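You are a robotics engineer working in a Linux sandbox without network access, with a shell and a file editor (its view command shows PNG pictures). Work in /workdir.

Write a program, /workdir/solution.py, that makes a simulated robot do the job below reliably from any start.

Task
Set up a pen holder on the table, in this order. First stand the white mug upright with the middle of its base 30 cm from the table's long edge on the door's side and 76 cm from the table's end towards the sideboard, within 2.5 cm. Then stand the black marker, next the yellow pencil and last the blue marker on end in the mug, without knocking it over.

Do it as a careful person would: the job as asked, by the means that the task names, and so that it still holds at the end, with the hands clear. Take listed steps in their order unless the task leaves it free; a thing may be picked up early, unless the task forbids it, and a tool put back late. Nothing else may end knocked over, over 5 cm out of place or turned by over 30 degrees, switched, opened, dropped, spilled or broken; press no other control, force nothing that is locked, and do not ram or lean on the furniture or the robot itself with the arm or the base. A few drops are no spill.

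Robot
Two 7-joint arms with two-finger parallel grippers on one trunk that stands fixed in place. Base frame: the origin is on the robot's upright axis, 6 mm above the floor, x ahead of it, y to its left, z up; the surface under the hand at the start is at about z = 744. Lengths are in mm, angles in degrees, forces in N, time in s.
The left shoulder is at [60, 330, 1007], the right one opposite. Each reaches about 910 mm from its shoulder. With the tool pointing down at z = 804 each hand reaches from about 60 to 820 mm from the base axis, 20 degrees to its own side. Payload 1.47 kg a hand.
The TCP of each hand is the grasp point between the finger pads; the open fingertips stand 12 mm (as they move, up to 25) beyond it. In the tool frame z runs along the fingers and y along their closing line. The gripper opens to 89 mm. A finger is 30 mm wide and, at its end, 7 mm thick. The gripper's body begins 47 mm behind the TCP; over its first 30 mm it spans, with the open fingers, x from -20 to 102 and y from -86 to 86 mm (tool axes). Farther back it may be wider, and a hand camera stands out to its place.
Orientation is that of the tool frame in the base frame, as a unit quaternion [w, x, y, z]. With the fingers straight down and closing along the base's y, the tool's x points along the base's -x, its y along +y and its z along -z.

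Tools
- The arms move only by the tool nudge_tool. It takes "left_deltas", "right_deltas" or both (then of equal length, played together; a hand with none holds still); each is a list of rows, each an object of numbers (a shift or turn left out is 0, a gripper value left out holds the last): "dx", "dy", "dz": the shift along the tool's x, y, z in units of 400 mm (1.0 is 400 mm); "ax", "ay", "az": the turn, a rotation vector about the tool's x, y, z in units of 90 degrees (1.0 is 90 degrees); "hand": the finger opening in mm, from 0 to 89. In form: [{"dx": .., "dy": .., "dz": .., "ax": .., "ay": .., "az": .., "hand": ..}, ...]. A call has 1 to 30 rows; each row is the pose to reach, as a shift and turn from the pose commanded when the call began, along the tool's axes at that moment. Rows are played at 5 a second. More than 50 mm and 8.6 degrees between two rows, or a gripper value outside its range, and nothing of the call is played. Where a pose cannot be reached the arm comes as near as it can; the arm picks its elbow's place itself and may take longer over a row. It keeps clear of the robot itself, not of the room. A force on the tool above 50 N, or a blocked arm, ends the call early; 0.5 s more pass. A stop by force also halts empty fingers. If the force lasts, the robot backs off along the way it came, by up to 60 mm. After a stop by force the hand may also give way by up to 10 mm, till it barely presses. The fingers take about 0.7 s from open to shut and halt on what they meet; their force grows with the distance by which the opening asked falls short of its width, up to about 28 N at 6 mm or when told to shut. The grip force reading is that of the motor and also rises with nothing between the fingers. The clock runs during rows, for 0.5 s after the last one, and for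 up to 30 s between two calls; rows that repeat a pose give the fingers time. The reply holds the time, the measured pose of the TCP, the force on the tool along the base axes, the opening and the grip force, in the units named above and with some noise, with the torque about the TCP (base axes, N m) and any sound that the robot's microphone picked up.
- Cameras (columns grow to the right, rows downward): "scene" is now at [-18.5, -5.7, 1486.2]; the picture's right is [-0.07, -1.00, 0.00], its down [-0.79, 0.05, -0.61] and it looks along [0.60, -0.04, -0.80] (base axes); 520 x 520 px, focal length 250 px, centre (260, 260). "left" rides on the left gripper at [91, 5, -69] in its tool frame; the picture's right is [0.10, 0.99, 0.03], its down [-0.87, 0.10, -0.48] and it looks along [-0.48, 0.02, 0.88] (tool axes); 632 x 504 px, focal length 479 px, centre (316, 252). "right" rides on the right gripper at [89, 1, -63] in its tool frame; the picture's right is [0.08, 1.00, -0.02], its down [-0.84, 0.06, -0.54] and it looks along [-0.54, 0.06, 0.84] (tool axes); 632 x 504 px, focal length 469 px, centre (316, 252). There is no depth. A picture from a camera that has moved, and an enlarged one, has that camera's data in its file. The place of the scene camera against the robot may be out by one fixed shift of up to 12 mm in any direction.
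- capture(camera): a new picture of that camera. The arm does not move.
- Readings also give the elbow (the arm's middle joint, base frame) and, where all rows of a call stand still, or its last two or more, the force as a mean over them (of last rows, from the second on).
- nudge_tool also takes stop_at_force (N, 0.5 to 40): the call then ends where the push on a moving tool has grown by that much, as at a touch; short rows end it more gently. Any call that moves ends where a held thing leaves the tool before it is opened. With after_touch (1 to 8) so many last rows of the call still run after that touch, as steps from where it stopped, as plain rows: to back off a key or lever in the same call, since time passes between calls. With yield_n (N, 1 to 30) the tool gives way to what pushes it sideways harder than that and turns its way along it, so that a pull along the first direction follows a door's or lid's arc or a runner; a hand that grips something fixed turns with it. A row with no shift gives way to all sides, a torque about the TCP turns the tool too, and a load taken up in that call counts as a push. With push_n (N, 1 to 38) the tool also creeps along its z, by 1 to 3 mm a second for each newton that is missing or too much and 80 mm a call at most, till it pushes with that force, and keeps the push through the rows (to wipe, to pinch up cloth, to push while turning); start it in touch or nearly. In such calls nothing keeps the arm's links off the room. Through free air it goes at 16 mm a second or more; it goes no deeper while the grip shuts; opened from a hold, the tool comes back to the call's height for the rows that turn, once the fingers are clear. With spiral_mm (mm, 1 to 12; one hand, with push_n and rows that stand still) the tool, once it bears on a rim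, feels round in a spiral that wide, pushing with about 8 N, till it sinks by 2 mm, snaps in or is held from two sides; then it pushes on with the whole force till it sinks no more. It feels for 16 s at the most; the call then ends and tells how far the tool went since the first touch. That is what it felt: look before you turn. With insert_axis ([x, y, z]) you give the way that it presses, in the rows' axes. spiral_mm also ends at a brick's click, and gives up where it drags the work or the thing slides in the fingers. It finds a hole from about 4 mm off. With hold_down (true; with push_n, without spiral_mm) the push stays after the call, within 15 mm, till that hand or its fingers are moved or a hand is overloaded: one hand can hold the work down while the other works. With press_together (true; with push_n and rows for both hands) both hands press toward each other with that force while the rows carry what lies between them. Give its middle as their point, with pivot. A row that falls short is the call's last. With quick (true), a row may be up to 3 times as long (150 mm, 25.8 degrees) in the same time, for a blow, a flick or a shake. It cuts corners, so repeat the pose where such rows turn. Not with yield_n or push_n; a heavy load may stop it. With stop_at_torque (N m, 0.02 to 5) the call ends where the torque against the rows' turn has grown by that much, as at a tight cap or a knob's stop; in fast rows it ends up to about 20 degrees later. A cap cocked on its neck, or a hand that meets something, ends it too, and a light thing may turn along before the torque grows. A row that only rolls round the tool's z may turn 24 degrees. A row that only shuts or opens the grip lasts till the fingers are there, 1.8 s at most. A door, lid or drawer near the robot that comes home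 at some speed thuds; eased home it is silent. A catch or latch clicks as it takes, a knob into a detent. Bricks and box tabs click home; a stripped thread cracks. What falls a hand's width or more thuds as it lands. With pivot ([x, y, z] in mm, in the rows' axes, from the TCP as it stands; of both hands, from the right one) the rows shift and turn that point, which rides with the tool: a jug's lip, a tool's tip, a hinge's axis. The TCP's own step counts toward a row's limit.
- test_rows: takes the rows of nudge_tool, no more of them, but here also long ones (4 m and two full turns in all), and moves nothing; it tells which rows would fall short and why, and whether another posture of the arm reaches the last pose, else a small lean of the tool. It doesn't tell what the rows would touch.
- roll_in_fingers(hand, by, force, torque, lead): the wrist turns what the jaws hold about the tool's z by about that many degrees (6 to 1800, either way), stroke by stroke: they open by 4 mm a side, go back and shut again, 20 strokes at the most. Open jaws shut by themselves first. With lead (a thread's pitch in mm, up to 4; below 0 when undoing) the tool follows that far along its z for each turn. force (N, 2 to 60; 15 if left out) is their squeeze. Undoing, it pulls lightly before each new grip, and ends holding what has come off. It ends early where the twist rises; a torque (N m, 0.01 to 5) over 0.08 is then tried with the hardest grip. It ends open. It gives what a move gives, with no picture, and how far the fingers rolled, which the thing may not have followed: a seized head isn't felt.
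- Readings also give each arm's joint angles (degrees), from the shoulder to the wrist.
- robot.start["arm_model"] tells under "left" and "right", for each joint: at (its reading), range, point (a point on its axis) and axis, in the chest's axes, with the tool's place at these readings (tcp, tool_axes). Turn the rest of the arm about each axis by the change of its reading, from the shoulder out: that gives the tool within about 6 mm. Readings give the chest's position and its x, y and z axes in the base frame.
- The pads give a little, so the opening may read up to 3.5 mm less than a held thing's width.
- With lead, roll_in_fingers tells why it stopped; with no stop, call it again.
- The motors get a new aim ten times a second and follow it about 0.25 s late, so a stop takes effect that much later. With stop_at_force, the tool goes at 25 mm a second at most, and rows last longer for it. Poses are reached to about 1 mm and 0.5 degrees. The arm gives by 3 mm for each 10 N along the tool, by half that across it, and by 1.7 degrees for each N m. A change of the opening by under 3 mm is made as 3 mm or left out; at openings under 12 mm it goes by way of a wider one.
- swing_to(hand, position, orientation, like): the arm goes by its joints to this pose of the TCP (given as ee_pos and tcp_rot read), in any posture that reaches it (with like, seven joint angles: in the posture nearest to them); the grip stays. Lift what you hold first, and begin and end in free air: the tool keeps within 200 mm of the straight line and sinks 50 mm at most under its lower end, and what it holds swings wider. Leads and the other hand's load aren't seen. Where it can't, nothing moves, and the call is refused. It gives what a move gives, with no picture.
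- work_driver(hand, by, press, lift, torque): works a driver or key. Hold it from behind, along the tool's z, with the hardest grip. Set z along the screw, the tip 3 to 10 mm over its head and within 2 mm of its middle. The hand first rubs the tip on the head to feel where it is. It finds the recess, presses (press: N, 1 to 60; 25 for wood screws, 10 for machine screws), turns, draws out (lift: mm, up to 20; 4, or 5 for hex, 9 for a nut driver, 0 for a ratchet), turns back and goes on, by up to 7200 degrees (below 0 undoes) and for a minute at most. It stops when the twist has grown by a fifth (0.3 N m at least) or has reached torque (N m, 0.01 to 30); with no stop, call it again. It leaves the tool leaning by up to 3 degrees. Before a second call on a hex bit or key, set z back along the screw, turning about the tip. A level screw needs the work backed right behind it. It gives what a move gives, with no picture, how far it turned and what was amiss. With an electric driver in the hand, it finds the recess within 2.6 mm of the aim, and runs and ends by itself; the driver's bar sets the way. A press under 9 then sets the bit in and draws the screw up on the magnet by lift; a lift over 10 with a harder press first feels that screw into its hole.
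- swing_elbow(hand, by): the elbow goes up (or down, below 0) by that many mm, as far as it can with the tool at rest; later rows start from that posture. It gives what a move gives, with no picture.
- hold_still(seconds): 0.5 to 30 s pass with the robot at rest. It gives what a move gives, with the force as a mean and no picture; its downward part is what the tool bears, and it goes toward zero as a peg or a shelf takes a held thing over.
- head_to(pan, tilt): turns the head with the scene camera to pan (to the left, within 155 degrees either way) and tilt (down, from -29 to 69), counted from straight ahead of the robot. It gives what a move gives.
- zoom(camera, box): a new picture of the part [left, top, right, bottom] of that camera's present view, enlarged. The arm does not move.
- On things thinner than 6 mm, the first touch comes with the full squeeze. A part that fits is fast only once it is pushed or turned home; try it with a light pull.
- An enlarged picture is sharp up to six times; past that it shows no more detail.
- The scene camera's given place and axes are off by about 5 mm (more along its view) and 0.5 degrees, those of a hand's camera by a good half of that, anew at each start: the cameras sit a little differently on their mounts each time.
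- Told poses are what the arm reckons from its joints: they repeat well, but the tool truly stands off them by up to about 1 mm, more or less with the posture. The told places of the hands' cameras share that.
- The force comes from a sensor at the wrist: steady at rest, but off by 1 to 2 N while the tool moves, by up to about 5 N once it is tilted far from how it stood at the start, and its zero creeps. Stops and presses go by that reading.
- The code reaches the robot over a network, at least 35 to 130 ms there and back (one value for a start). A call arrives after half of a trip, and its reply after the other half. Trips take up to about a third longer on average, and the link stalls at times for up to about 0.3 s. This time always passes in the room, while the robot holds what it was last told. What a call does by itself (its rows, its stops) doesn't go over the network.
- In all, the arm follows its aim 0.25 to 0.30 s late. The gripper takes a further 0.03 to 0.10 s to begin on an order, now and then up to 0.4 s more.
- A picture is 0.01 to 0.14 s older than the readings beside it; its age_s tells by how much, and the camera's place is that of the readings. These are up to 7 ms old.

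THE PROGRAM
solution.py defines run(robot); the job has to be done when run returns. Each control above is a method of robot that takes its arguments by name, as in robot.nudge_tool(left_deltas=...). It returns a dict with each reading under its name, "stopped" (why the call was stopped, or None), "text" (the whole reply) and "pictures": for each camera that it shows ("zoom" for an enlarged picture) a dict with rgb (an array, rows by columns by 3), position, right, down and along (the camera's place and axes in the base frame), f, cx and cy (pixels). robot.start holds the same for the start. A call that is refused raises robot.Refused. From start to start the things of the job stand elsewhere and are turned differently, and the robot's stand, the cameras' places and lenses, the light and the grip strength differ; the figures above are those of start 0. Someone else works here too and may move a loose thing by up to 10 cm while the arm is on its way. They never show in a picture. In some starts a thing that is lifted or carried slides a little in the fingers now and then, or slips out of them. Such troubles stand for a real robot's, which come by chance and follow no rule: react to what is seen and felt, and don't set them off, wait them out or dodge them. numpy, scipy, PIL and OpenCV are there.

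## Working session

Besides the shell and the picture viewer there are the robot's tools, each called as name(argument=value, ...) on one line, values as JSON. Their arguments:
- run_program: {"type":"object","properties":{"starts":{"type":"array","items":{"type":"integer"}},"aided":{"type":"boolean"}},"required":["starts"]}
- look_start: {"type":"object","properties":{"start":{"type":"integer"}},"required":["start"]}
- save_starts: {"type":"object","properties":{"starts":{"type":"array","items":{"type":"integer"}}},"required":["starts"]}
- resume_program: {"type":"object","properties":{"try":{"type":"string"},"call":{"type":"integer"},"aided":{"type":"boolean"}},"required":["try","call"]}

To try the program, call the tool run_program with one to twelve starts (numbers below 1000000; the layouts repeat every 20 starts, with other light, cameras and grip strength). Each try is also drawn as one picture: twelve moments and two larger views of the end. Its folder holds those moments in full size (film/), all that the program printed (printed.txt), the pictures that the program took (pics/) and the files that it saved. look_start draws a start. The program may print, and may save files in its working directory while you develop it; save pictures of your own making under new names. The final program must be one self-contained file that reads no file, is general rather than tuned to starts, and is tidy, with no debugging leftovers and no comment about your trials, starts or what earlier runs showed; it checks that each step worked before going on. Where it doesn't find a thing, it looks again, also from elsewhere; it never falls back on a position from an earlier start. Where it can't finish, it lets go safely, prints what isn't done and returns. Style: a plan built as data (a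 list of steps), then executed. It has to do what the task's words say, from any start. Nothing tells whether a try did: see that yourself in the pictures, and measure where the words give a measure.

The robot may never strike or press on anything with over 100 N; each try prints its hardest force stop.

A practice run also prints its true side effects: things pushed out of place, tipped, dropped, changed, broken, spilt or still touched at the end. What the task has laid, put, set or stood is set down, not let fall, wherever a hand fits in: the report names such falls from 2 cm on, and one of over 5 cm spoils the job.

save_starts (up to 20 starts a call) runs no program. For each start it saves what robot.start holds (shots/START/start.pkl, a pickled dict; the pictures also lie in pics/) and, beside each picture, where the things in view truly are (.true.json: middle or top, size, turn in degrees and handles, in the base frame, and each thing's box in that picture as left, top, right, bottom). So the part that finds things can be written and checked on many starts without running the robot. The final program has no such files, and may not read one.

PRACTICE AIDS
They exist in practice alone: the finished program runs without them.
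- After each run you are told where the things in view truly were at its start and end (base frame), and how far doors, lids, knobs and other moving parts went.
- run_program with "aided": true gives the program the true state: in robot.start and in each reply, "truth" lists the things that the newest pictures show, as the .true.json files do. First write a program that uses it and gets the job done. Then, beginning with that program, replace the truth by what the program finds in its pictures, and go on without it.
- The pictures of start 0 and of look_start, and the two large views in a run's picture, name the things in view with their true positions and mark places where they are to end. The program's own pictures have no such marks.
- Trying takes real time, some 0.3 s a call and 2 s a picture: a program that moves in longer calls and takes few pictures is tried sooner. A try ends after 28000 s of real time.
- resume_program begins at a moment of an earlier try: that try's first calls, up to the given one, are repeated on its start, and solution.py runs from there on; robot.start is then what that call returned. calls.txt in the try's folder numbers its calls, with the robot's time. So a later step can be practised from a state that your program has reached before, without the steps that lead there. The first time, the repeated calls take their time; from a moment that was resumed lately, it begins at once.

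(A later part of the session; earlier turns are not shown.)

View /workdir/dev/m1.png

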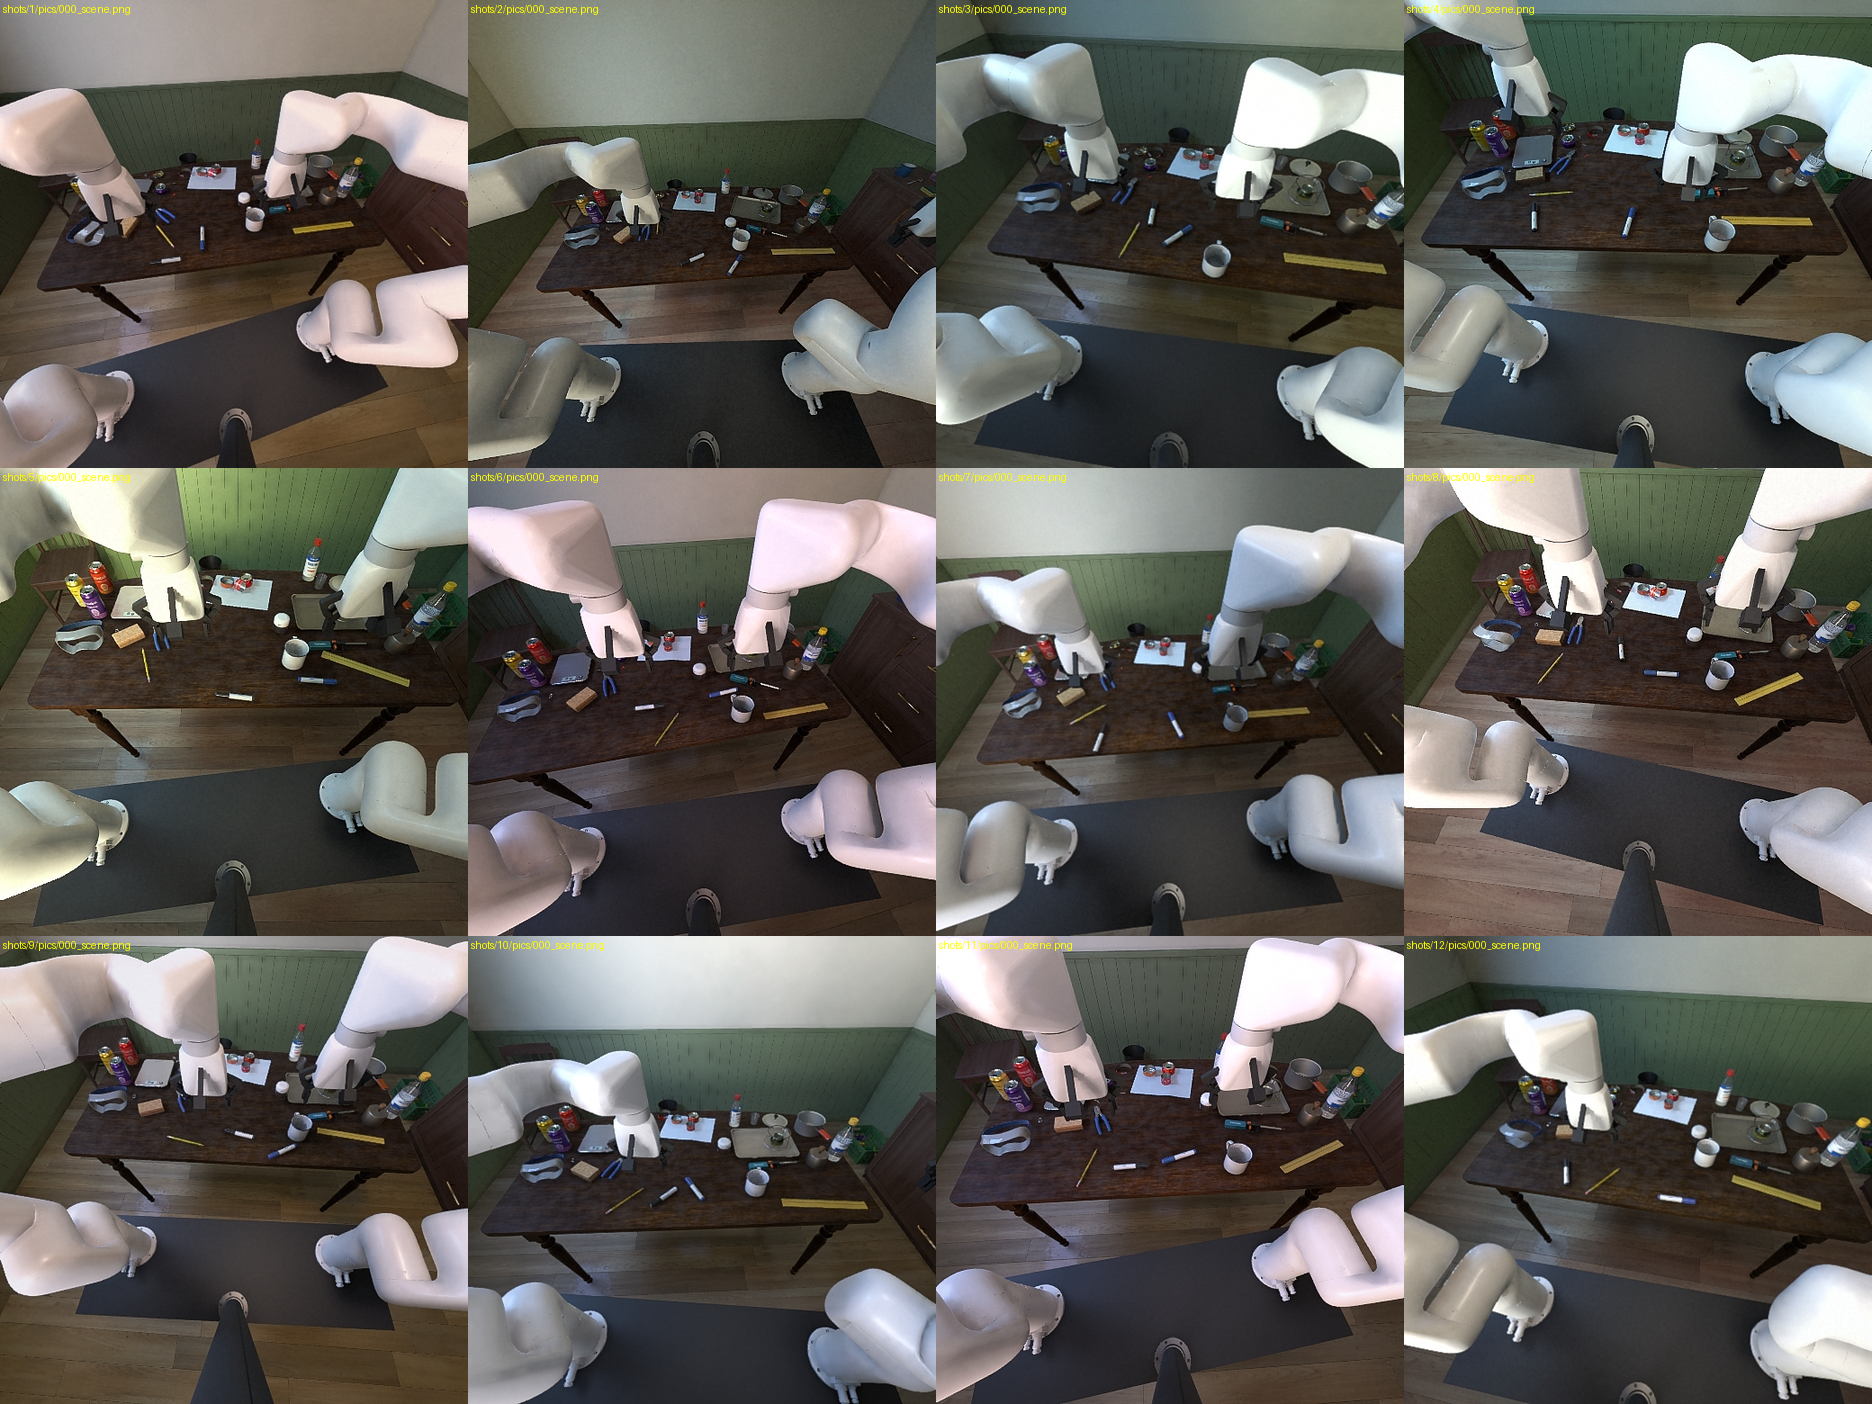

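View /workdir/dev/m2.png

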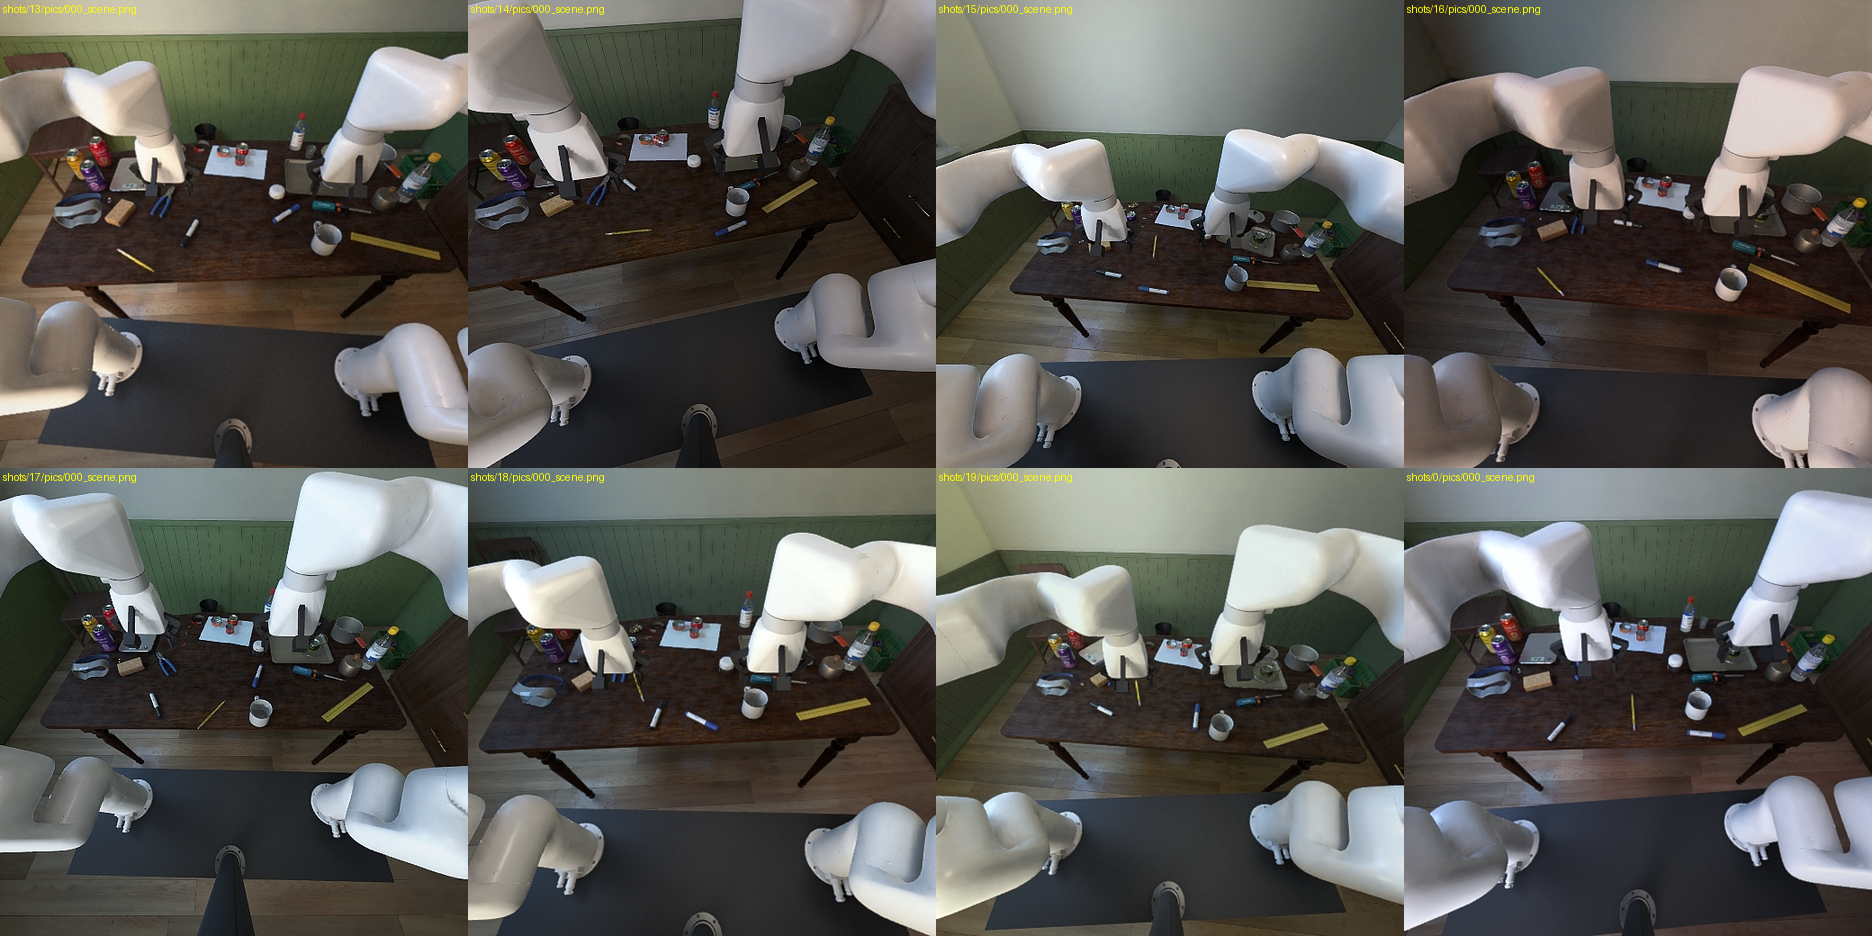

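```bash
cd /workdir && python3 -c "
import json,pickle
for s in range(20):
    d=pickle.load(open(f'shots/{s}/start.pkl','rb'))
    print('---',s,d['head pan, tilt'],d['left_ee_pos'],d['right_ee_pos'],d['left_tcp_rot'],d['right_tcp_rot'],d['chest position'])
    for t in json.load(open(f'shots/{s}/pics/000_scene.true.json'))['things']:
        print('   ',{k:v for k,v in t.items() if k!='box'})
"
```

```text
--- 0 [-3.9, 52.8] [384.5, 71.8, 1099.2] [370.2, -278.2, 1132.5] [0.0, 0.0, 1.0, 0.0] [0.0, 0.0, 1.0, 0.001] [-0.0, -0.1, 1006.9]
    {'name': 'enamel mug', 'centre': [486.0, -273.0, 784.0], 'size': [118.0, 86.0, 80.0], 'yaw': -11.0, 'tilt': 0, 'foot_top_z': [744.0, 824.0], 'handles': [[541.0, -284.0, 795.0]]}
    {'name': 'table top', 'top': [807.0, -67.0, 744.0], 'size': [1400.0, 420.0], 'yaw': -92.0}
    {'name': 'marker pen', 'centre': [429.0, 256.0, 753.0], 'size': [135.0, 20.0, 18.0], 'yaw': -33.0, 'tilt': 0, 'foot_top_z': [744.0, 762.0]}
    {'name': 'pencil', 'centre': [486.0, -23.0, 748.0], 'size': [172.0, 8.0, 8.0], 'yaw': 0.0, 'tilt': 0, 'foot_top_z': [744.0, 752.0]}
    {'name': 'marker pen', 'centre': [363.0, -284.0, 753.0], 'size': [135.0, 20.0, 18.0], 'yaw': -100.0, 'tilt': 0, 'foot_top_z': [744.0, 762.0]}
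--- 1 [-15.6, 51.7] [365.9, 139.4, 1112.7] [375.9, -270.4, 1073.8] [0.0, 0.001, 1.0, 0.0] [0.0, 0.001, 1.0, 0.0] [-0.1, -0.1, 1007.0]
    {'name': 'enamel mug', 'centre': [584.0, -281.0, 787.0], 'size': [118.0, 86.0, 80.0], 'yaw': 8.0, 'tilt': 0, 'foot_top_z': [747.0, 827.0], 'handles': [[640.0, -274.0, 798.0]]}
    {'name': 'table top', 'top': [857.0, -148.0, 747.0], 'size': [1400.0, 420.0], 'yaw': -97.0}
    {'name': 'marker pen', 'centre': [477.0, 144.0, 756.0], 'size': [135.0, 20.0, 18.0], 'yaw': 83.0, 'tilt': 0, 'foot_top_z': [747.0, 765.0]}
    {'name': 'pencil', 'centre': [621.0, 145.0, 751.0], 'size': [172.0, 8.0, 8.0], 'yaw': 25.0, 'tilt': 0, 'foot_top_z': [747.0, 755.0]}
    {'name': 'marker pen', 'centre': [556.0, -24.0, 756.0], 'size': [135.0, 20.0, 18.0], 'yaw': 171.0, 'tilt': 0, 'foot_top_z': [747.0, 765.0]}
--- 2 [-1.4, 46.1] [429.5, 172.1, 1068.5] [329.7, -626.1, 1094.0] [-0.001, 0.0, 1.0, 0.0] [0.0, 0.0, 1.0, 0.0] [0.2, 0.1, 1007.1]
    {'name': 'enamel mug', 'centre': [632.0, -214.0, 793.0], 'size': [118.0, 86.0, 80.0], 'yaw': 9.0, 'tilt': 0, 'foot_top_z': [753.0, 833.0], 'handles': [[688.0, -206.0, 804.0]]}
    {'name': 'table top', 'top': [885.0, 16.0, 754.0], 'size': [1400.0, 420.0], 'yaw': -87.0}
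    {'name': 'marker pen', 'centre': [525.0, 35.0, 763.0], 'size': [135.0, 20.0, 18.0], 'yaw': 118.0, 'tilt': 0, 'foot_top_z': [753.0, 772.0]}
    {'name': 'pencil', 'centre': [793.0, 251.0, 757.0], 'size': [172.0, 8.0, 8.0], 'yaw': -175.0, 'tilt': 0, 'foot_top_z': [753.0, 761.0]}
    {'name': 'marker pen', 'centre': [486.0, -173.0, 763.0], 'size': [135.0, 20.0, 18.0], 'yaw': -36.0, 'tilt': 0, 'foot_top_z': [753.0, 772.0]}
    {'name': 'ruler', 'centre': [565.0, -541.0, 755.0], 'size': [327.0, 36.0, 3.0], 'yaw': -90.0, 'tilt': 0, 'foot_top_z': [753.0, 757.0]}
    {'name': 'pliers', 'centre': [741.0, 305.0, 761.0], 'size': [163.0, 38.0, 15.0], 'yaw': -2.0, 'tilt': 1, 'foot_top_z': [752.0, 769.0], 'handles': [[703.0, 314.0, 760.0]]}
--- 3 [6.6, 53.0] [406.0, 222.3, 1087.5] [380.2, -94.6, 1085.8] [0.0, 0.0, 1.0, 0.0] [0.0, 0.0, 1.0, 0.0] [-0.0, 0.0, 1006.9]
    {'name': 'enamel mug', 'centre': [415.0, -98.0, 796.0], 'size': [118.0, 86.0, 80.0], 'yaw': -8.0, 'tilt': 0, 'foot_top_z': [756.0, 836.0], 'handles': [[471.0, -106.0, 807.0]]}
    {'name': 'table top', 'top': [814.0, -24.0, 756.0], 'size': [1400.0, 420.0], 'yaw': -92.0}
    {'name': 'marker pen', 'centre': [615.0, 155.0, 766.0], 'size': [135.0, 20.0, 18.0], 'yaw': 1.0, 'tilt': 0, 'foot_top_z': [756.0, 775.0]}
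    {'name': 'pencil', 'centre': [479.0, 220.0, 760.0], 'size': [172.0, 8.0, 8.0], 'yaw': 166.0, 'tilt': 0, 'foot_top_z': [756.0, 764.0]}
    {'name': 'marker pen', 'centre': [516.0, 40.0, 766.0], 'size': [135.0, 20.0, 18.0], 'yaw': -45.0, 'tilt': 0, 'foot_top_z': [756.0, 775.0]}
    {'name': 'sanding block', 'centre': [637.0, 438.0, 771.0], 'size': [110.0, 62.0, 30.0], 'yaw': -43.0, 'tilt': 0, 'foot_top_z': [756.0, 786.0]}
--- 4 [6.9, 55.7] [494.0, 318.9, 1121.9] [388.4, -47.1, 1056.4] [0.0, 0.0, 1.0, 0.0] [-0.001, 0.0, 1.0, -0.001] [0.0, 0.1, 1007.0]
    {'name': 'enamel mug', 'centre': [478.0, -205.0, 787.0], 'size': [118.0, 86.0, 80.0], 'yaw': 21.0, 'tilt': 0, 'foot_top_z': [747.0, 827.0], 'handles': [[532.0, -185.0, 798.0]]}
    {'name': 'table top', 'top': [865.0, 128.0, 747.0], 'size': [1400.0, 420.0], 'yaw': -84.0}
    {'name': 'marker pen', 'centre': [486.0, 461.0, 756.0], 'size': [135.0, 20.0, 18.0], 'yaw': 21.0, 'tilt': 0, 'foot_top_z': [747.0, 765.0]}
    {'name': 'pencil', 'centre': [613.0, 440.0, 751.0], 'size': [172.0, 8.0, 8.0], 'yaw': -77.0, 'tilt': 0, 'foot_top_z': [747.0, 755.0]}
    {'name': 'marker pen', 'centre': [505.0, 105.0, 756.0], 'size': [135.0, 20.0, 18.0], 'yaw': -5.0, 'tilt': 0, 'foot_top_z': [747.0, 765.0]}
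--- 5 [-6.6, 59.7] [388.5, 52.4, 1098.9] [349.4, -304.0, 1107.0] [0.0, -0.001, 1.0, 0.0] [0.0, 0.0, 1.0, 0.0] [0.1, 0.0, 1006.9]
    {'name': 'enamel mug', 'centre': [565.0, -303.0, 793.0], 'size': [118.0, 86.0, 80.0], 'yaw': -10.0, 'tilt': 0, 'foot_top_z': [753.0, 833.0], 'handles': [[621.0, -313.0, 804.0]]}
    {'name': 'table top', 'top': [846.0, -138.0, 753.0], 'size': [1400.0, 420.0], 'yaw': -96.0}
    {'name': 'marker pen', 'centre': [416.0, -63.0, 762.0], 'size': [135.0, 20.0, 18.0], 'yaw': 76.0, 'tilt': 0, 'foot_top_z': [753.0, 771.0]}
    {'name': 'pencil', 'centre': [598.0, 256.0, 757.0], 'size': [172.0, 8.0, 8.0], 'yaw': 13.0, 'tilt': 0, 'foot_top_z': [753.0, 760.0]}
    {'name': 'marker pen', 'centre': [446.0, -366.0, 762.0], 'size': [135.0, 20.0, 18.0], 'yaw': -102.0, 'tilt': 0, 'foot_top_z': [753.0, 771.0]}
--- 6 [-7.1, 51.2] [373.0, 119.2, 1152.9] [351.9, -171.6, 1152.4] [0.0, -0.001, 1.0, 0.0] [0.0, -0.001, 1.0, 0.0] [-0.1, 0.1, 1007.0]
    {'name': 'enamel mug', 'centre': [484.0, -226.0, 795.0], 'size': [118.0, 86.0, 80.0], 'yaw': 23.0, 'tilt': 0, 'foot_top_z': [755.0, 835.0], 'handles': [[536.0, -204.0, 806.0]]}
    {'name': 'table top', 'top': [823.0, 68.0, 755.0], 'size': [1400.0, 420.0], 'yaw': -86.0}
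    {'name': 'marker pen', 'centre': [554.0, 152.0, 764.0], 'size': [135.0, 20.0, 18.0], 'yaw': -89.0, 'tilt': 0, 'foot_top_z': [755.0, 773.0]}
    {'name': 'pencil', 'centre': [437.0, 79.0, 759.0], 'size': [172.0, 8.0, 8.0], 'yaw': 146.0, 'tilt': 0, 'foot_top_z': [755.0, 762.0]}
    {'name': 'marker pen', 'centre': [598.0, -181.0, 764.0], 'size': [135.0, 20.0, 18.0], 'yaw': 101.0, 'tilt': 0, 'foot_top_z': [755.0, 773.0]}
--- 7 [-5.0, 51.3] [426.2, 179.4, 1066.3] [348.3, -180.9, 1136.7] [0.0, 0.001, 1.0, 0.0] [0.0, 0.002, 1.0, -0.001] [0.0, 0.1, 1007.2]
    {'name': 'enamel mug', 'centre': [448.0, -322.0, 784.0], 'size': [118.0, 86.0, 80.0], 'yaw': 7.0, 'tilt': 0, 'foot_top_z': [744.0, 824.0], 'handles': [[504.0, -316.0, 794.0]]}
    {'name': 'table top', 'top': [809.0, -39.0, 744.0], 'size': [1400.0, 420.0], 'yaw': -90.0}
    {'name': 'marker pen', 'centre': [407.0, 240.0, 753.0], 'size': [135.0, 20.0, 18.0], 'yaw': -12.0, 'tilt': 0, 'foot_top_z': [744.0, 762.0]}
    {'name': 'pencil', 'centre': [539.0, 311.0, 747.0], 'size': [172.0, 8.0, 8.0], 'yaw': -57.0, 'tilt': 0, 'foot_top_z': [744.0, 751.0]}
    {'name': 'marker pen', 'centre': [445.0, -75.0, 753.0], 'size': [135.0, 20.0, 18.0], 'yaw': 19.0, 'tilt': 0, 'foot_top_z': [744.0, 762.0]}
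    {'name': 'sanding block', 'centre': [651.0, 409.0, 759.0], 'size': [110.0, 62.0, 30.0], 'yaw': -50.0, 'tilt': 0, 'foot_top_z': [744.0, 774.0]}
--- 8 [12.2, 60.2] [332.4, 207.1, 1137.9] [379.0, -96.4, 1157.3] [0.0, 0.0, 1.0, 0.0] [0.0, 0.0, 1.0, -0.001] [-0.0, -0.0, 1007.0]
    {'name': 'enamel mug', 'centre': [537.0, -170.0, 798.0], 'size': [118.0, 86.0, 80.0], 'yaw': 22.0, 'tilt': 0, 'foot_top_z': [758.0, 838.0], 'handles': [[589.0, -148.0, 809.0]]}
    {'name': 'table top', 'top': [827.0, 131.0, 758.0], 'size': [1400.0, 420.0], 'yaw': -83.0}
    {'name': 'marker pen', 'centre': [609.0, 228.0, 767.0], 'size': [135.0, 20.0, 18.0], 'yaw': 18.0, 'tilt': 0, 'foot_top_z': [758.0, 776.0]}
    {'name': 'pencil', 'centre': [451.0, 486.0, 762.0], 'size': [172.0, 8.0, 8.0], 'yaw': 167.0, 'tilt': 0, 'foot_top_z': [758.0, 766.0]}
    {'name': 'marker pen', 'centre': [514.0, 40.0, 767.0], 'size': [135.0, 20.0, 18.0], 'yaw': 98.0, 'tilt': 0, 'foot_top_z': [758.0, 776.0]}
--- 9 [2.5, 60.9] [382.1, 85.5, 1079.2] [407.6, -220.3, 1089.0] [0.0, 0.001, 1.0, 0.0] [0.0, 0.001, 1.0, 0.0] [-0.1, 0.1, 1007.1]
    {'name': 'enamel mug', 'centre': [575.0, -255.0, 786.0], 'size': [118.0, 86.0, 80.0], 'yaw': 8.0, 'tilt': 0, 'foot_top_z': [746.0, 826.0], 'handles': [[632.0, -248.0, 797.0]]}
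    {'name': 'table top', 'top': [869.0, -4.0, 746.0], 'size': [1400.0, 420.0], 'yaw': -91.0}
    {'name': 'marker pen', 'centre': [546.0, 0.0, 756.0], 'size': [135.0, 20.0, 18.0], 'yaw': 75.0, 'tilt': 0, 'foot_top_z': [746.0, 765.0]}
    {'name': 'pencil', 'centre': [500.0, 237.0, 750.0], 'size': [172.0, 8.0, 8.0], 'yaw': -104.0, 'tilt': 0, 'foot_top_z': [746.0, 754.0]}
    {'name': 'marker pen', 'centre': [460.0, -182.0, 756.0], 'size': [135.0, 20.0, 18.0], 'yaw': 119.0, 'tilt': 0, 'foot_top_z': [746.0, 765.0]}
--- 10 [3.7, 45.8] [421.9, 187.5, 1056.2] [378.7, -571.7, 1068.8] [-0.001, 0.002, 1.0, 0.0] [0.0, 0.0, 1.0, 0.0] [0.1, 0.1, 1006.9]
    {'name': 'enamel mug', 'centre': [612.0, -185.0, 793.0], 'size': [118.0, 86.0, 80.0], 'yaw': -13.0, 'tilt': 0, 'foot_top_z': [753.0, 833.0], 'handles': [[667.0, -198.0, 804.0]]}
    {'name': 'table top', 'top': [868.0, 129.0, 754.0], 'size': [1400.0, 420.0], 'yaw': -84.0}
    {'name': 'marker pen', 'centre': [530.0, 190.0, 763.0], 'size': [135.0, 20.0, 18.0], 'yaw': 138.0, 'tilt': 0, 'foot_top_z': [753.0, 772.0]}
    {'name': 'pencil', 'centre': [505.0, 343.0, 757.0], 'size': [172.0, 8.0, 8.0], 'yaw': -41.0, 'tilt': 0, 'foot_top_z': [753.0, 761.0]}
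    {'name': 'marker pen', 'centre': [578.0, 70.0, 763.0], 'size': [135.0, 20.0, 18.0], 'yaw': 36.0, 'tilt': 0, 'foot_top_z': [753.0, 772.0]}
    {'name': 'ruler', 'centre': [538.0, -450.0, 755.0], 'size': [330.0, 36.0, 3.0], 'yaw': -89.0, 'tilt': 0, 'foot_top_z': [753.0, 756.0]}
--- 11 [-10.2, 57.0] [379.4, 95.7, 1121.5] [397.4, -236.6, 1088.3] [0.0, 0.0, 1.0, 0.001] [0.001, 0.0, 1.0, 0.0] [-0.1, -0.0, 1007.0]
    {'name': 'enamel mug', 'centre': [430.0, -326.0, 787.0], 'size': [118.0, 86.0, 80.0], 'yaw': 11.0, 'tilt': 0, 'foot_top_z': [747.0, 827.0], 'handles': [[486.0, -316.0, 798.0]]}
    {'name': 'table top', 'top': [806.0, -128.0, 747.0], 'size': [1400.0, 420.0], 'yaw': -97.0}
    {'name': 'marker pen', 'centre': [472.0, 52.0, 756.0], 'size': [135.0, 20.0, 18.0], 'yaw': -95.0, 'tilt': 0, 'foot_top_z': [747.0, 765.0]}
    {'name': 'pencil', 'centre': [502.0, 208.0, 751.0], 'size': [172.0, 8.0, 8.0], 'yaw': -24.0, 'tilt': 0, 'foot_top_z': [747.0, 755.0]}
    {'name': 'marker pen', 'centre': [487.0, -131.0, 756.0], 'size': [135.0, 20.0, 18.0], 'yaw': 102.0, 'tilt': 0, 'foot_top_z': [747.0, 765.0]}
    {'name': 'lighter gas slide', 'centre': [594.0, -447.0, 770.0], 'handles': [[594.0, -447.0, 773.0]], 'moves': 'slides', 'axis': [-0.36, -0.93, 0.0], 'now': 0.1, 'shut_open': [0.0, 12.0]}
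    {'name': 'long gas lighter', 'centre': [570.0, -465.0, 758.0], 'size': [247.0, 47.0, 21.0], 'yaw': -111.0, 'tilt': 0, 'foot_top_z': [747.0, 769.0]}
    {'name': 'lighter trigger', 'centre': [576.0, -446.0, 757.0], 'handles': [[573.0, -449.0, 757.0]], 'moves': 'slides', 'axis': [0.36, 0.93, 0.0], 'now': -0.0, 'shut_open': [0.0, 8.0]}
--- 12 [9.3, 50.9] [419.1, 195.9, 1060.7] [466.4, -648.0, 1119.1] [0.0, 0.0, 1.0, 0.0] [0.0, 0.0, 1.0, 0.0] [0.1, -0.1, 1007.1]
    {'name': 'enamel mug', 'centre': [686.0, -159.0, 786.0], 'size': [118.0, 86.0, 80.0], 'yaw': -12.0, 'tilt': 0, 'foot_top_z': [746.0, 826.0], 'handles': [[741.0, -171.0, 797.0]]}
    {'name': 'table top', 'top': [871.0, 39.0, 746.0], 'size': [1400.0, 420.0], 'yaw': -90.0}
    {'name': 'marker pen', 'centre': [511.0, 387.0, 755.0], 'size': [135.0, 20.0, 18.0], 'yaw': 21.0, 'tilt': 0, 'foot_top_z': [746.0, 764.0]}
    {'name': 'pencil', 'centre': [497.0, 232.0, 750.0], 'size': [172.0, 8.0, 8.0], 'yaw': -35.0, 'tilt': 0, 'foot_top_z': [746.0, 754.0]}
    {'name': 'marker pen', 'centre': [452.0, -53.0, 755.0], 'size': [135.0, 20.0, 18.0], 'yaw': -90.0, 'tilt': 0, 'foot_top_z': [746.0, 764.0]}
    {'name': 'lid', 'centre': [746.0, -660.0, 956.0], 'size': [32.0, 32.0, 13.0], 'yaw': -80.0, 'tilt': 0, 'foot_top_z': [950.0, 963.0]}
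    {'name': 'water bottle', 'centre': [746.0, -660.0, 853.0], 'size': [64.0, 64.0, 213.0], 'yaw': -80.0, 'tilt': 0, 'foot_top_z': [746.0, 959.0]}
    {'name': 'snuffer cup', 'centre': [717.0, -560.0, 790.0], 'size': [84.0, 86.0, 88.0], 'yaw': -90.0, 'tilt': 0, 'foot_top_z': [746.0, 834.0]}
    {'name': 'ruler', 'centre': [550.0, -416.0, 748.0], 'size': [311.0, 34.0, 3.0], 'yaw': -105.0, 'tilt': 0, 'foot_top_z': [746.0, 749.0]}
--- 13 [3.8, 54.4] [418.0, 197.9, 1047.1] [409.9, -214.7, 1078.5] [0.0, 0.0, 1.0, 0.0] [0.0, 0.001, 1.0, 0.0] [0.1, -0.0, 1007.0]
    {'name': 'enamel mug', 'centre': [482.0, -287.0, 783.0], 'size': [118.0, 86.0, 80.0], 'yaw': 22.0, 'tilt': 0, 'foot_top_z': [743.0, 823.0], 'handles': [[534.0, -265.0, 794.0]]}
    {'name': 'table top', 'top': [787.0, 36.0, 743.0], 'size': [1400.0, 420.0], 'yaw': -84.0}
    {'name': 'marker pen', 'centre': [491.0, 204.0, 752.0], 'size': [135.0, 20.0, 18.0], 'yaw': 163.0, 'tilt': 0, 'foot_top_z': [743.0, 761.0]}
    {'name': 'pencil', 'centre': [363.0, 377.0, 747.0], 'size': [172.0, 8.0, 8.0], 'yaw': -117.0, 'tilt': 0, 'foot_top_z': [743.0, 751.0]}
    {'name': 'marker pen', 'centre': [611.0, -170.0, 752.0], 'size': [135.0, 20.0, 18.0], 'yaw': -50.0, 'tilt': 0, 'foot_top_z': [743.0, 761.0]}
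    {'name': 'pliers', 'centre': [647.0, 329.0, 750.0], 'size': [167.0, 39.0, 15.0], 'yaw': -12.0, 'tilt': 1, 'foot_top_z': [741.0, 759.0], 'handles': [[611.0, 344.0, 750.0]]}
    {'name': 'dial', 'centre': [696.0, -129.0, 791.0], 'moves': 'turns', 'axis': [0.0, 0.0, -1.0], 'pivot': [696.0, -129.0, 782.0], 'now': 0.0, 'shut_open': [0.0, 355.0]}
    {'name': 'lighter gas slide', 'centre': [659.0, -379.0, 766.0], 'handles': [[659.0, -379.0, 769.0]], 'moves': 'slides', 'axis': [-0.17, -0.99, 0.0], 'now': 0.1, 'shut_open': [0.0, 12.0]}
    {'name': 'long gas lighter', 'centre': [639.0, -402.0, 754.0], 'size': [247.0, 47.0, 21.0], 'yaw': -100.0, 'tilt': 0, 'foot_top_z': [743.0, 764.0]}
    {'name': 'lighter trigger', 'centre': [641.0, -382.0, 753.0], 'handles': [[639.0, -385.0, 753.0]], 'moves': 'slides', 'axis': [0.17, 0.99, 0.0], 'now': -0.0, 'shut_open': [0.0, 8.0]}
    {'name': 'kitchen timer', 'centre': [696.0, -129.0, 760.0], 'size': [62.0, 62.0, 34.0], 'yaw': -39.0, 'tilt': 0, 'foot_top_z': [743.0, 777.0]}
    {'name': 'sanding block', 'centre': [568.0, 494.0, 758.0], 'size': [110.0, 62.0, 30.0], 'yaw': -18.0, 'tilt': 0, 'foot_top_z': [743.0, 773.0]}
--- 14 [-10.7, 56.5] [367.7, 134.8, 1128.6] [344.4, -187.1, 1152.0] [0.0, -0.001, 1.0, 0.0] [0.0, 0.0, 1.0, 0.0] [0.1, -0.2, 1006.9]
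    {'name': 'enamel mug', 'centre': [558.0, -279.0, 793.0], 'size': [118.0, 86.0, 80.0], 'yaw': 9.0, 'tilt': 0, 'foot_top_z': [753.0, 833.0], 'handles': [[614.0, -271.0, 803.0]]}
    {'name': 'table top', 'top': [868.0, -19.0, 753.0], 'size': [1400.0, 420.0], 'yaw': -89.0}
    {'name': 'marker pen', 'centre': [778.0, 145.0, 762.0], 'size': [135.0, 20.0, 18.0], 'yaw': 36.0, 'tilt': 0, 'foot_top_z': [753.0, 771.0]}
    {'name': 'pencil', 'centre': [513.0, 150.0, 756.0], 'size': [172.0, 8.0, 8.0], 'yaw': -95.0, 'tilt': 0, 'foot_top_z': [753.0, 760.0]}
    {'name': 'marker pen', 'centre': [449.0, -237.0, 762.0], 'size': [135.0, 20.0, 18.0], 'yaw': 105.0, 'tilt': 0, 'foot_top_z': [753.0, 771.0]}
--- 15 [-0.7, 42.7] [360.3, 153.5, 1113.6] [361.8, -150.0, 1131.1] [0.0, 0.0, 1.0, 0.0] [0.0, 0.0, 1.0, 0.0] [0.2, 0.1, 1006.9]
    {'name': 'enamel mug', 'centre': [474.0, -317.0, 784.0], 'size': [118.0, 86.0, 80.0], 'yaw': -10.0, 'tilt': 0, 'foot_top_z': [744.0, 824.0], 'handles': [[530.0, -327.0, 795.0]]}
    {'name': 'table top', 'top': [828.0, -72.0, 744.0], 'size': [1400.0, 420.0], 'yaw': -96.0}
    {'name': 'marker pen', 'centre': [518.0, 275.0, 753.0], 'size': [135.0, 20.0, 18.0], 'yaw': 77.0, 'tilt': 0, 'foot_top_z': [744.0, 762.0]}
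    {'name': 'pencil', 'centre': [707.0, 64.0, 748.0], 'size': [172.0, 8.0, 8.0], 'yaw': -3.0, 'tilt': 0, 'foot_top_z': [744.0, 752.0]}
    {'name': 'marker pen', 'centre': [427.0, 59.0, 753.0], 'size': [135.0, 20.0, 18.0], 'yaw': 80.0, 'tilt': 0, 'foot_top_z': [744.0, 762.0]}
--- 16 [2.9, 47.3] [377.9, 102.7, 1125.6] [360.9, -154.3, 1130.9] [0.0, 0.0, 1.0, 0.0] [0.001, -0.001, 1.0, -0.001] [0.0, 0.0, 1007.3]
    {'name': 'enamel mug', 'centre': [442.0, -286.0, 782.0], 'size': [118.0, 86.0, 80.0], 'yaw': -18.0, 'tilt': 0, 'foot_top_z': [742.0, 822.0], 'handles': [[496.0, -304.0, 793.0]]}
    {'name': 'table top', 'top': [831.0, -47.0, 742.0], 'size': [1400.0, 420.0], 'yaw': -93.0}
    {'name': 'marker pen', 'centre': [742.0, 89.0, 751.0], 'size': [135.0, 20.0, 18.0], 'yaw': -102.0, 'tilt': 0, 'foot_top_z': [742.0, 760.0]}
    {'name': 'pencil', 'centre': [444.0, 351.0, 746.0], 'size': [172.0, 8.0, 8.0], 'yaw': 49.0, 'tilt': 0, 'foot_top_z': [742.0, 749.0]}
    {'name': 'marker pen', 'centre': [521.0, -62.0, 751.0], 'size': [135.0, 20.0, 18.0], 'yaw': 74.0, 'tilt': 0, 'foot_top_z': [742.0, 760.0]}
--- 17 [1.3, 56.6] [407.6, 219.7, 1114.0] [370.2, -125.3, 1144.1] [0.0, 0.0, 1.0, 0.0] [0.0, 0.001, 1.0, 0.0] [0.1, -0.0, 1007.0]
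    {'name': 'enamel mug', 'centre': [386.0, -103.0, 798.0], 'size': [118.0, 86.0, 80.0], 'yaw': 11.0, 'tilt': 0, 'foot_top_z': [758.0, 838.0], 'handles': [[442.0, -92.0, 809.0]]}
    {'name': 'table top', 'top': [793.0, 45.0, 758.0], 'size': [1400.0, 420.0], 'yaw': -89.0}
    {'name': 'marker pen', 'centre': [422.0, 336.0, 767.0], 'size': [135.0, 20.0, 18.0], 'yaw': -150.0, 'tilt': 0, 'foot_top_z': [758.0, 776.0]}
    {'name': 'pencil', 'centre': [386.0, 90.0, 762.0], 'size': [172.0, 8.0, 8.0], 'yaw': -37.0, 'tilt': 0, 'foot_top_z': [758.0, 766.0]}
    {'name': 'marker pen', 'centre': [598.0, -110.0, 767.0], 'size': [135.0, 20.0, 18.0], 'yaw': 163.0, 'tilt': 0, 'foot_top_z': [758.0, 776.0]}
    {'name': 'pliers', 'centre': [674.0, 343.0, 766.0], 'size': [169.0, 39.0, 15.0], 'yaw': 37.0, 'tilt': 1, 'foot_top_z': [757.0, 775.0], 'handles': [[637.0, 325.0, 765.0]]}
--- 18 [1.0, 51.7] [406.7, 220.8, 1036.0] [367.2, -135.3, 1083.8] [-0.001, 0.0, 1.0, 0.0] [0.0, 0.0, 1.0, 0.0] [-0.1, 0.1, 1006.9]
    {'name': 'enamel mug', 'centre': [545.0, -175.0, 781.0], 'size': [118.0, 86.0, 80.0], 'yaw': 19.0, 'tilt': 0, 'foot_top_z': [741.0, 821.0], 'handles': [[599.0, -156.0, 792.0]]}
    {'name': 'table top', 'top': [857.0, 68.0, 741.0], 'size': [1400.0, 420.0], 'yaw': -86.0}
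    {'name': 'marker pen', 'centre': [501.0, 180.0, 750.0], 'size': [135.0, 20.0, 18.0], 'yaw': -11.0, 'tilt': 0, 'foot_top_z': [741.0, 759.0]}
    {'name': 'pencil', 'centre': [644.0, 281.0, 745.0], 'size': [172.0, 8.0, 8.0], 'yaw': 24.0, 'tilt': 0, 'foot_top_z': [741.0, 748.0]}
    {'name': 'marker pen', 'centre': [472.0, 15.0, 750.0], 'size': [135.0, 20.0, 18.0], 'yaw': -120.0, 'tilt': 0, 'foot_top_z': [741.0, 759.0]}
--- 19 [-1.9, 51.2] [382.0, 85.3, 1080.1] [356.1, -163.6, 1138.5] [0.0, 0.001, 1.0, 0.0] [0.001, 0.0, 1.0, 0.0] [0.1, 0.0, 1006.9]
    {'name': 'enamel mug', 'centre': [420.0, -232.0, 787.0], 'size': [118.0, 86.0, 80.0], 'yaw': -14.0, 'tilt': 0, 'foot_top_z': [747.0, 827.0], 'handles': [[475.0, -246.0, 798.0]]}
    {'name': 'table top', 'top': [802.0, -91.0, 747.0], 'size': [1400.0, 420.0], 'yaw': -97.0}
    {'name': 'marker pen', 'centre': [541.0, 286.0, 756.0], 'size': [135.0, 20.0, 18.0], 'yaw': 60.0, 'tilt': 0, 'foot_top_z': [747.0, 765.0]}
    {'name': 'pencil', 'centre': [643.0, 130.0, 751.0], 'size': [172.0, 8.0, 8.0], 'yaw': 11.0, 'tilt': 0, 'foot_top_z': [747.0, 755.0]}
    {'name': 'marker pen', 'centre': [483.0, -144.0, 756.0], 'size': [135.0, 20.0, 18.0], 'yaw': -12.0, 'tilt': 0, 'foot_top_z': [747.0, 765.0]}
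```

look_start(start=2)

```text
time: 0.0
left_ee_pos: [429.5, 172.1, 1068.5]
left_tcp_rot: [-0.001, 0.0, 1.0, 0.0]
left_contact_force: [0.0, 0.0, 0.0]
left_moment: [0.0, 0.0, 0.0]
left_gripper_width: 88.9
left_gripper_force: 0.1
left_joint angles: [88.8, -27.9, -52.0, 114.8, -21.7, 83.8, -137.2]
left_elbow: [99.0, 439.1, 1281.1]
right_ee_pos: [329.7, -626.1, 1094.0]
right_tcp_rot: [0.0, 0.0, 1.0, 0.0]
right_contact_force: [0.0, 0.0, 0.0]
right_moment: [0.0, 0.0, 0.0]
right_gripper_width: 88.9
right_gripper_force: 0.1
right_joint angles: [-51.3, -14.9, 3.1, 111.5, 0.8, 83.4, 131.6]
right_elbow: [46.9, -308.8, 1304.0]
chest position: [0.2, 0.1, 1007.1]
chest axes: [[1.0, 0.0, 0.0], [0.0, 1.0, 0.0], [0.0, 0.0, 1.0]]
head pan, tilt: [-1.4, 46.1]
pictures: runs/002_start2/pics/000_scene.png, runs/002_start2/pics/000_right.png, runs/002_start2/pics/000_left.png
```

```bash
cd /workdir && cat > dev/base.py <<'E'
import pickle
import numpy as np, cv2
from scipy.spatial.transform import Rotation as Rot

def quat_R(q): return Rot.from_quat([q[1],q[2],q[3],q[0]]).as_matrix()
def R_quat(R):
    q=Rot.from_matrix(R).as_quat(); return [float(q[3]),float(q[0]),float(q[1]),float(q[2])]
def tool_R(heading, pitch=0.0):
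    """tool -x along heading when pointing down; pitch turns about tool y"""
    return Rot.from_euler('z',heading,degrees=True).as_matrix()@np.diag([-1.,1,-1])@Rot.from_euler('y',pitch,degrees=True).as_matrix()
class Bot:
    def __init__(s,robot):
        s.r=robot; s.st=dict(robot.start); s.n=0
    def upd(s,rep):
        s.st.update({k:v for k,v in rep.items() if k!='pictures'}); return rep
    def pose(s,h): return np.array(s.st[h+'_ee_pos'],float), quat_R(s.st[h+'_tcp_rot'])
    def rows(s,h,p,R=None,hand=None,step=45,turn=8):
        p0,R0=s.pose(h)
        if R is None: R=R0
        d=R0.T@(np.array(p,float)-p0); rv=Rot.from_matrix(R0.T@R).as_rotvec(degrees=True)
        n=int(max(1,np.ceil(np.linalg.norm(d)/step),np.ceil(np.linalg.norm(rv)/turn)))
        rows=[]
        for k in range(1,n+1):
            f=k/n
            row=dict(zip(['dx','dy','dz','ax','ay','az'],[float(v) for v in np.r_[d*f/400,rv*f/90]]))
            if hand is not None: row['hand']=hand
            rows.append(row)
        return rows
    def move(s,h,p,R=None,hand=None,step=45,turn=8,**kw):
        rep=s.upd(s.r.nudge_tool(**{h+'_deltas':s.rows(h,p,R,hand,step,turn)},**kw))
        print('move',h,np.round(p,1),'->',rep[h+'_ee_pos'],'F',rep[h+'_contact_force'],'w',rep[h+'_gripper_width'],'q',rep[h+'_joint angles'],'t',rep['time'],rep['stopped'],list(rep.get('pictures',{})))
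        return rep
    def snap(s,cam,name,box=None):
        rep=s.upd(s.r.capture(camera=cam) if box is None else s.r.zoom(camera=cam,box=box))
        p=list(rep['pictures'].values())[0]
        pickle.dump((p,dict(s.st)),open(name+'.pkl','wb'))
        return p
E
cat dev/base.py > solution.py; cat >> solution.py <<'E'
def run(robot):
    b=Bot(robot)
    print([a for a in dir(robot) if not a.startswith('_')])
    for pan in (-150,-80,80,150):
        r=b.upd(robot.head_to(pan=pan,tilt=20))
        print(r.keys(), list(r['pictures']), r['time'])
    r=b.upd(robot.head_to(pan=0,tilt=52)); print(r['text'])
    r=b.move('left',[400,520,1100],tool_R(0)); print(r['text'])
    b.move('right',[400,-700,1100],tool_R(0))
    b.snap('scene','s0')
    p=b.snap('scene','s1',[130,150,390,330]); print({k:(v if k!='rgb' else v.shape) for k,v in p.items()}); print(b.st['text'])
    b.snap('right','r0')
    p=b.snap('right','r1',[0,252,316,504]); print({k:(v if k!='rgb' else v.shape) for k,v in p.items()})
    b.move('left',[480,110,850],tool_R(0))
    for w in (89,60,40,30,20,8,0):
        b.move('left',[480,110,780],tool_R(0),hand=w)
        b.move('left',[480,110,780],tool_R(0),hand=w)
        r=b.move('left',[480,110,745],tool_R(0),step=2,stop_at_force=4)
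        if w==30:
            print(r['text'])
        if w in(30,0): b.snap('left','l%d'%w)
    b.move('left',[480,110,850],tool_R(0),hand=30)
    b.move('right',[480,-250,950],tool_R(-90))
    b.move('right',[480,-130,900],tool_R(-90,60))
    b.snap('right','r2')
    b.move('left',[480,110,850],tool_R(-90),hand=30)
    b.snap('right','r3')
    b.snap('scene','s3')
E
```

```text
(no output)
```

run_program(starts=[0], aided=true)

```text
start 0: the program ran to its end; ended at 63 s after 42 calls; force stops 0; side effects: none; picture: runs/003_start0/film.png
truly, at the start (base frame, mm): enamel mug middle [486.0, -273.0, 784.0], turned -11.0 degrees; table top top [807.0, -67.0, 744.0], turned -92.0 degrees; marker pen middle [429.0, 256.0, 753.0], turned -33.0 degrees; pencil middle [486.0, -23.0, 748.0], turned 0.0 degrees; marker pen middle [363.0, -284.0, 753.0], turned -100.0 degrees
truly, at the end (base frame, mm): enamel mug middle [486.0, -273.0, 784.0], turned -11.0 degrees; table top top [807.0, -67.0, 744.0], turned -92.0 degrees; marker pen middle [429.0, 256.0, 753.0], turned -33.0 degrees; pencil middle [486.0, -23.0, 748.0], turned 0.0 degrees; marker pen middle [363.0, -284.0, 753.0], turned -100.0 degrees; pliers middle [757.0, 220.0, 752.0], turned 25.0 degrees; sanding block middle [667.0, 381.0, 759.0], turned -75.0 degrees
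truly, parts that move: dial turns from 0 (shut) to 355 (open) degrees: 0 at the start, 0 to 0 on the way, 0 at the end; lighter gas slide slides from 0 (shut) to 12 (open) mm: 0.1 at the start, 0.1 to 0.1 on the way, 0.1 at the end; lighter trigger slides from 0 (shut) to 8 (open) mm: -0 at the start, -0 to -0 on the way, -0 at the end
0, 51.9]
stopped in row 8 (left hand): the force on the tool changed by as much as was asked; the commanded pose now lies on the row's line, as far along as the tool got
move left [480 110 780] -> [479.5, 110.1, 779.7] F [0.0, -0.7, 0.0] w 19.9 q [149.2, -36.3, -119.7, 124.6, -46.7, 45.9, -119.8] t 41.0 None []
move left [480 110 780] -> [481.0, 109.6, 780.7] F [0.1, 0.0, 0.4] w 19.9 q [148.9, -36.8, -119.4, 124.1, -46.1, 46.2, -120.5] t 41.9 None []
move left [480 110 745] -> [480.1, 109.5, 769.5] F [0.2, 0.1, 0.3] w 19.9 q [150.0, -38.1, -120.9, 124.1, -48.0, 45.4, -119.3] t 44.0 stopped in row 8 (left hand): the force on the tool changed by as much as was asked; the commanded pose now lies on the row's line, as far along as the tool got []
move left [480 110 780] -> [480.2, 111.1, 779.4] F [-0.1, -0.1, -0.3] w 8.0 q [148.4, -36.8, -119.2, 124.7, -47.1, 45.7, -119.8] t 45.4 None []
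move left [480 110 780] -> [480.5, 110.0, 780.4] F [0.1, 0.0, 0.0] w 8.0 q [148.5, -37.0, -119.0, 124.2, -46.5, 46.4, -119.7] t 46.3 None []
move left [480 110 745] -> [480.1, 108.9, 769.4] F [-0.2, 0.2, 0.5] w 8.0 q [149.8, -38.4, -120.6, 124.1, -48.5, 45.5, -118.4] t 48.6 stopped in row 8 (left hand): the force on the tool changed by as much as was asked; the commanded pose now lies on the row's line, as far along as the tool got []
move left [480 110 780] -> [480.4, 110.4, 780.1] F [0.3, -0.4, -0.2] w 0.0 q [148.0, -37.4, -118.6, 124.4, -47.2, 46.4, -119.8] t 49.4 None []
move left [480 110 780] -> [480.3, 110.3, 780.2] F [0.1, -0.3, -0.1] w 0.0 q [148.0, -37.3, -118.6, 124.5, -47.3, 46.3, -119.8] t 50.3 None []
move left [480 110 745] -> [479.9, 109.8, 768.8] F [-0.1, 0.2, 0.3] w 0.0 q [149.3, -38.8, -120.3, 124.2, -49.1, 45.5, -118.6] t 52.4 stopped in row 8 (left hand): the force on the tool changed by as much as was asked; the commanded pose now lies on the row's line, as far along as the tool got []
move left [480 110 850] -> [479.9, 111.5, 849.2] F [0.0, 0.4, 0.0] w 30.0 q [138.7, -30.8, -106.4, 123.6, -37.9, 53.2, -125.5] t 53.6 None []
move right [ 480 -250  950] -> [480.2, -251.2, 949.6] F [0.1, -0.2, -0.2] w 88.8 q [120.1, -89.2, -61.2, 120.2, -73.9, 114.1, -25.9] t 57.5 None []
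move right [ 480 -130  900] -> [479.4, -129.6, 900.1] F [-1.4, 1.8, -0.1] w 88.8 q [100.7, -111.1, -88.2, 133.9, -66.0, 58.6, -43.5] t 59.9 None []
move left [480 110 850] -> [480.2, 110.5, 849.9] F [0.0, 0.4, 0.2] w 30.0 q [139.6, -97.6, -72.6, 118.4, -88.6, 109.1, -175.2] t 62.9 None []
```

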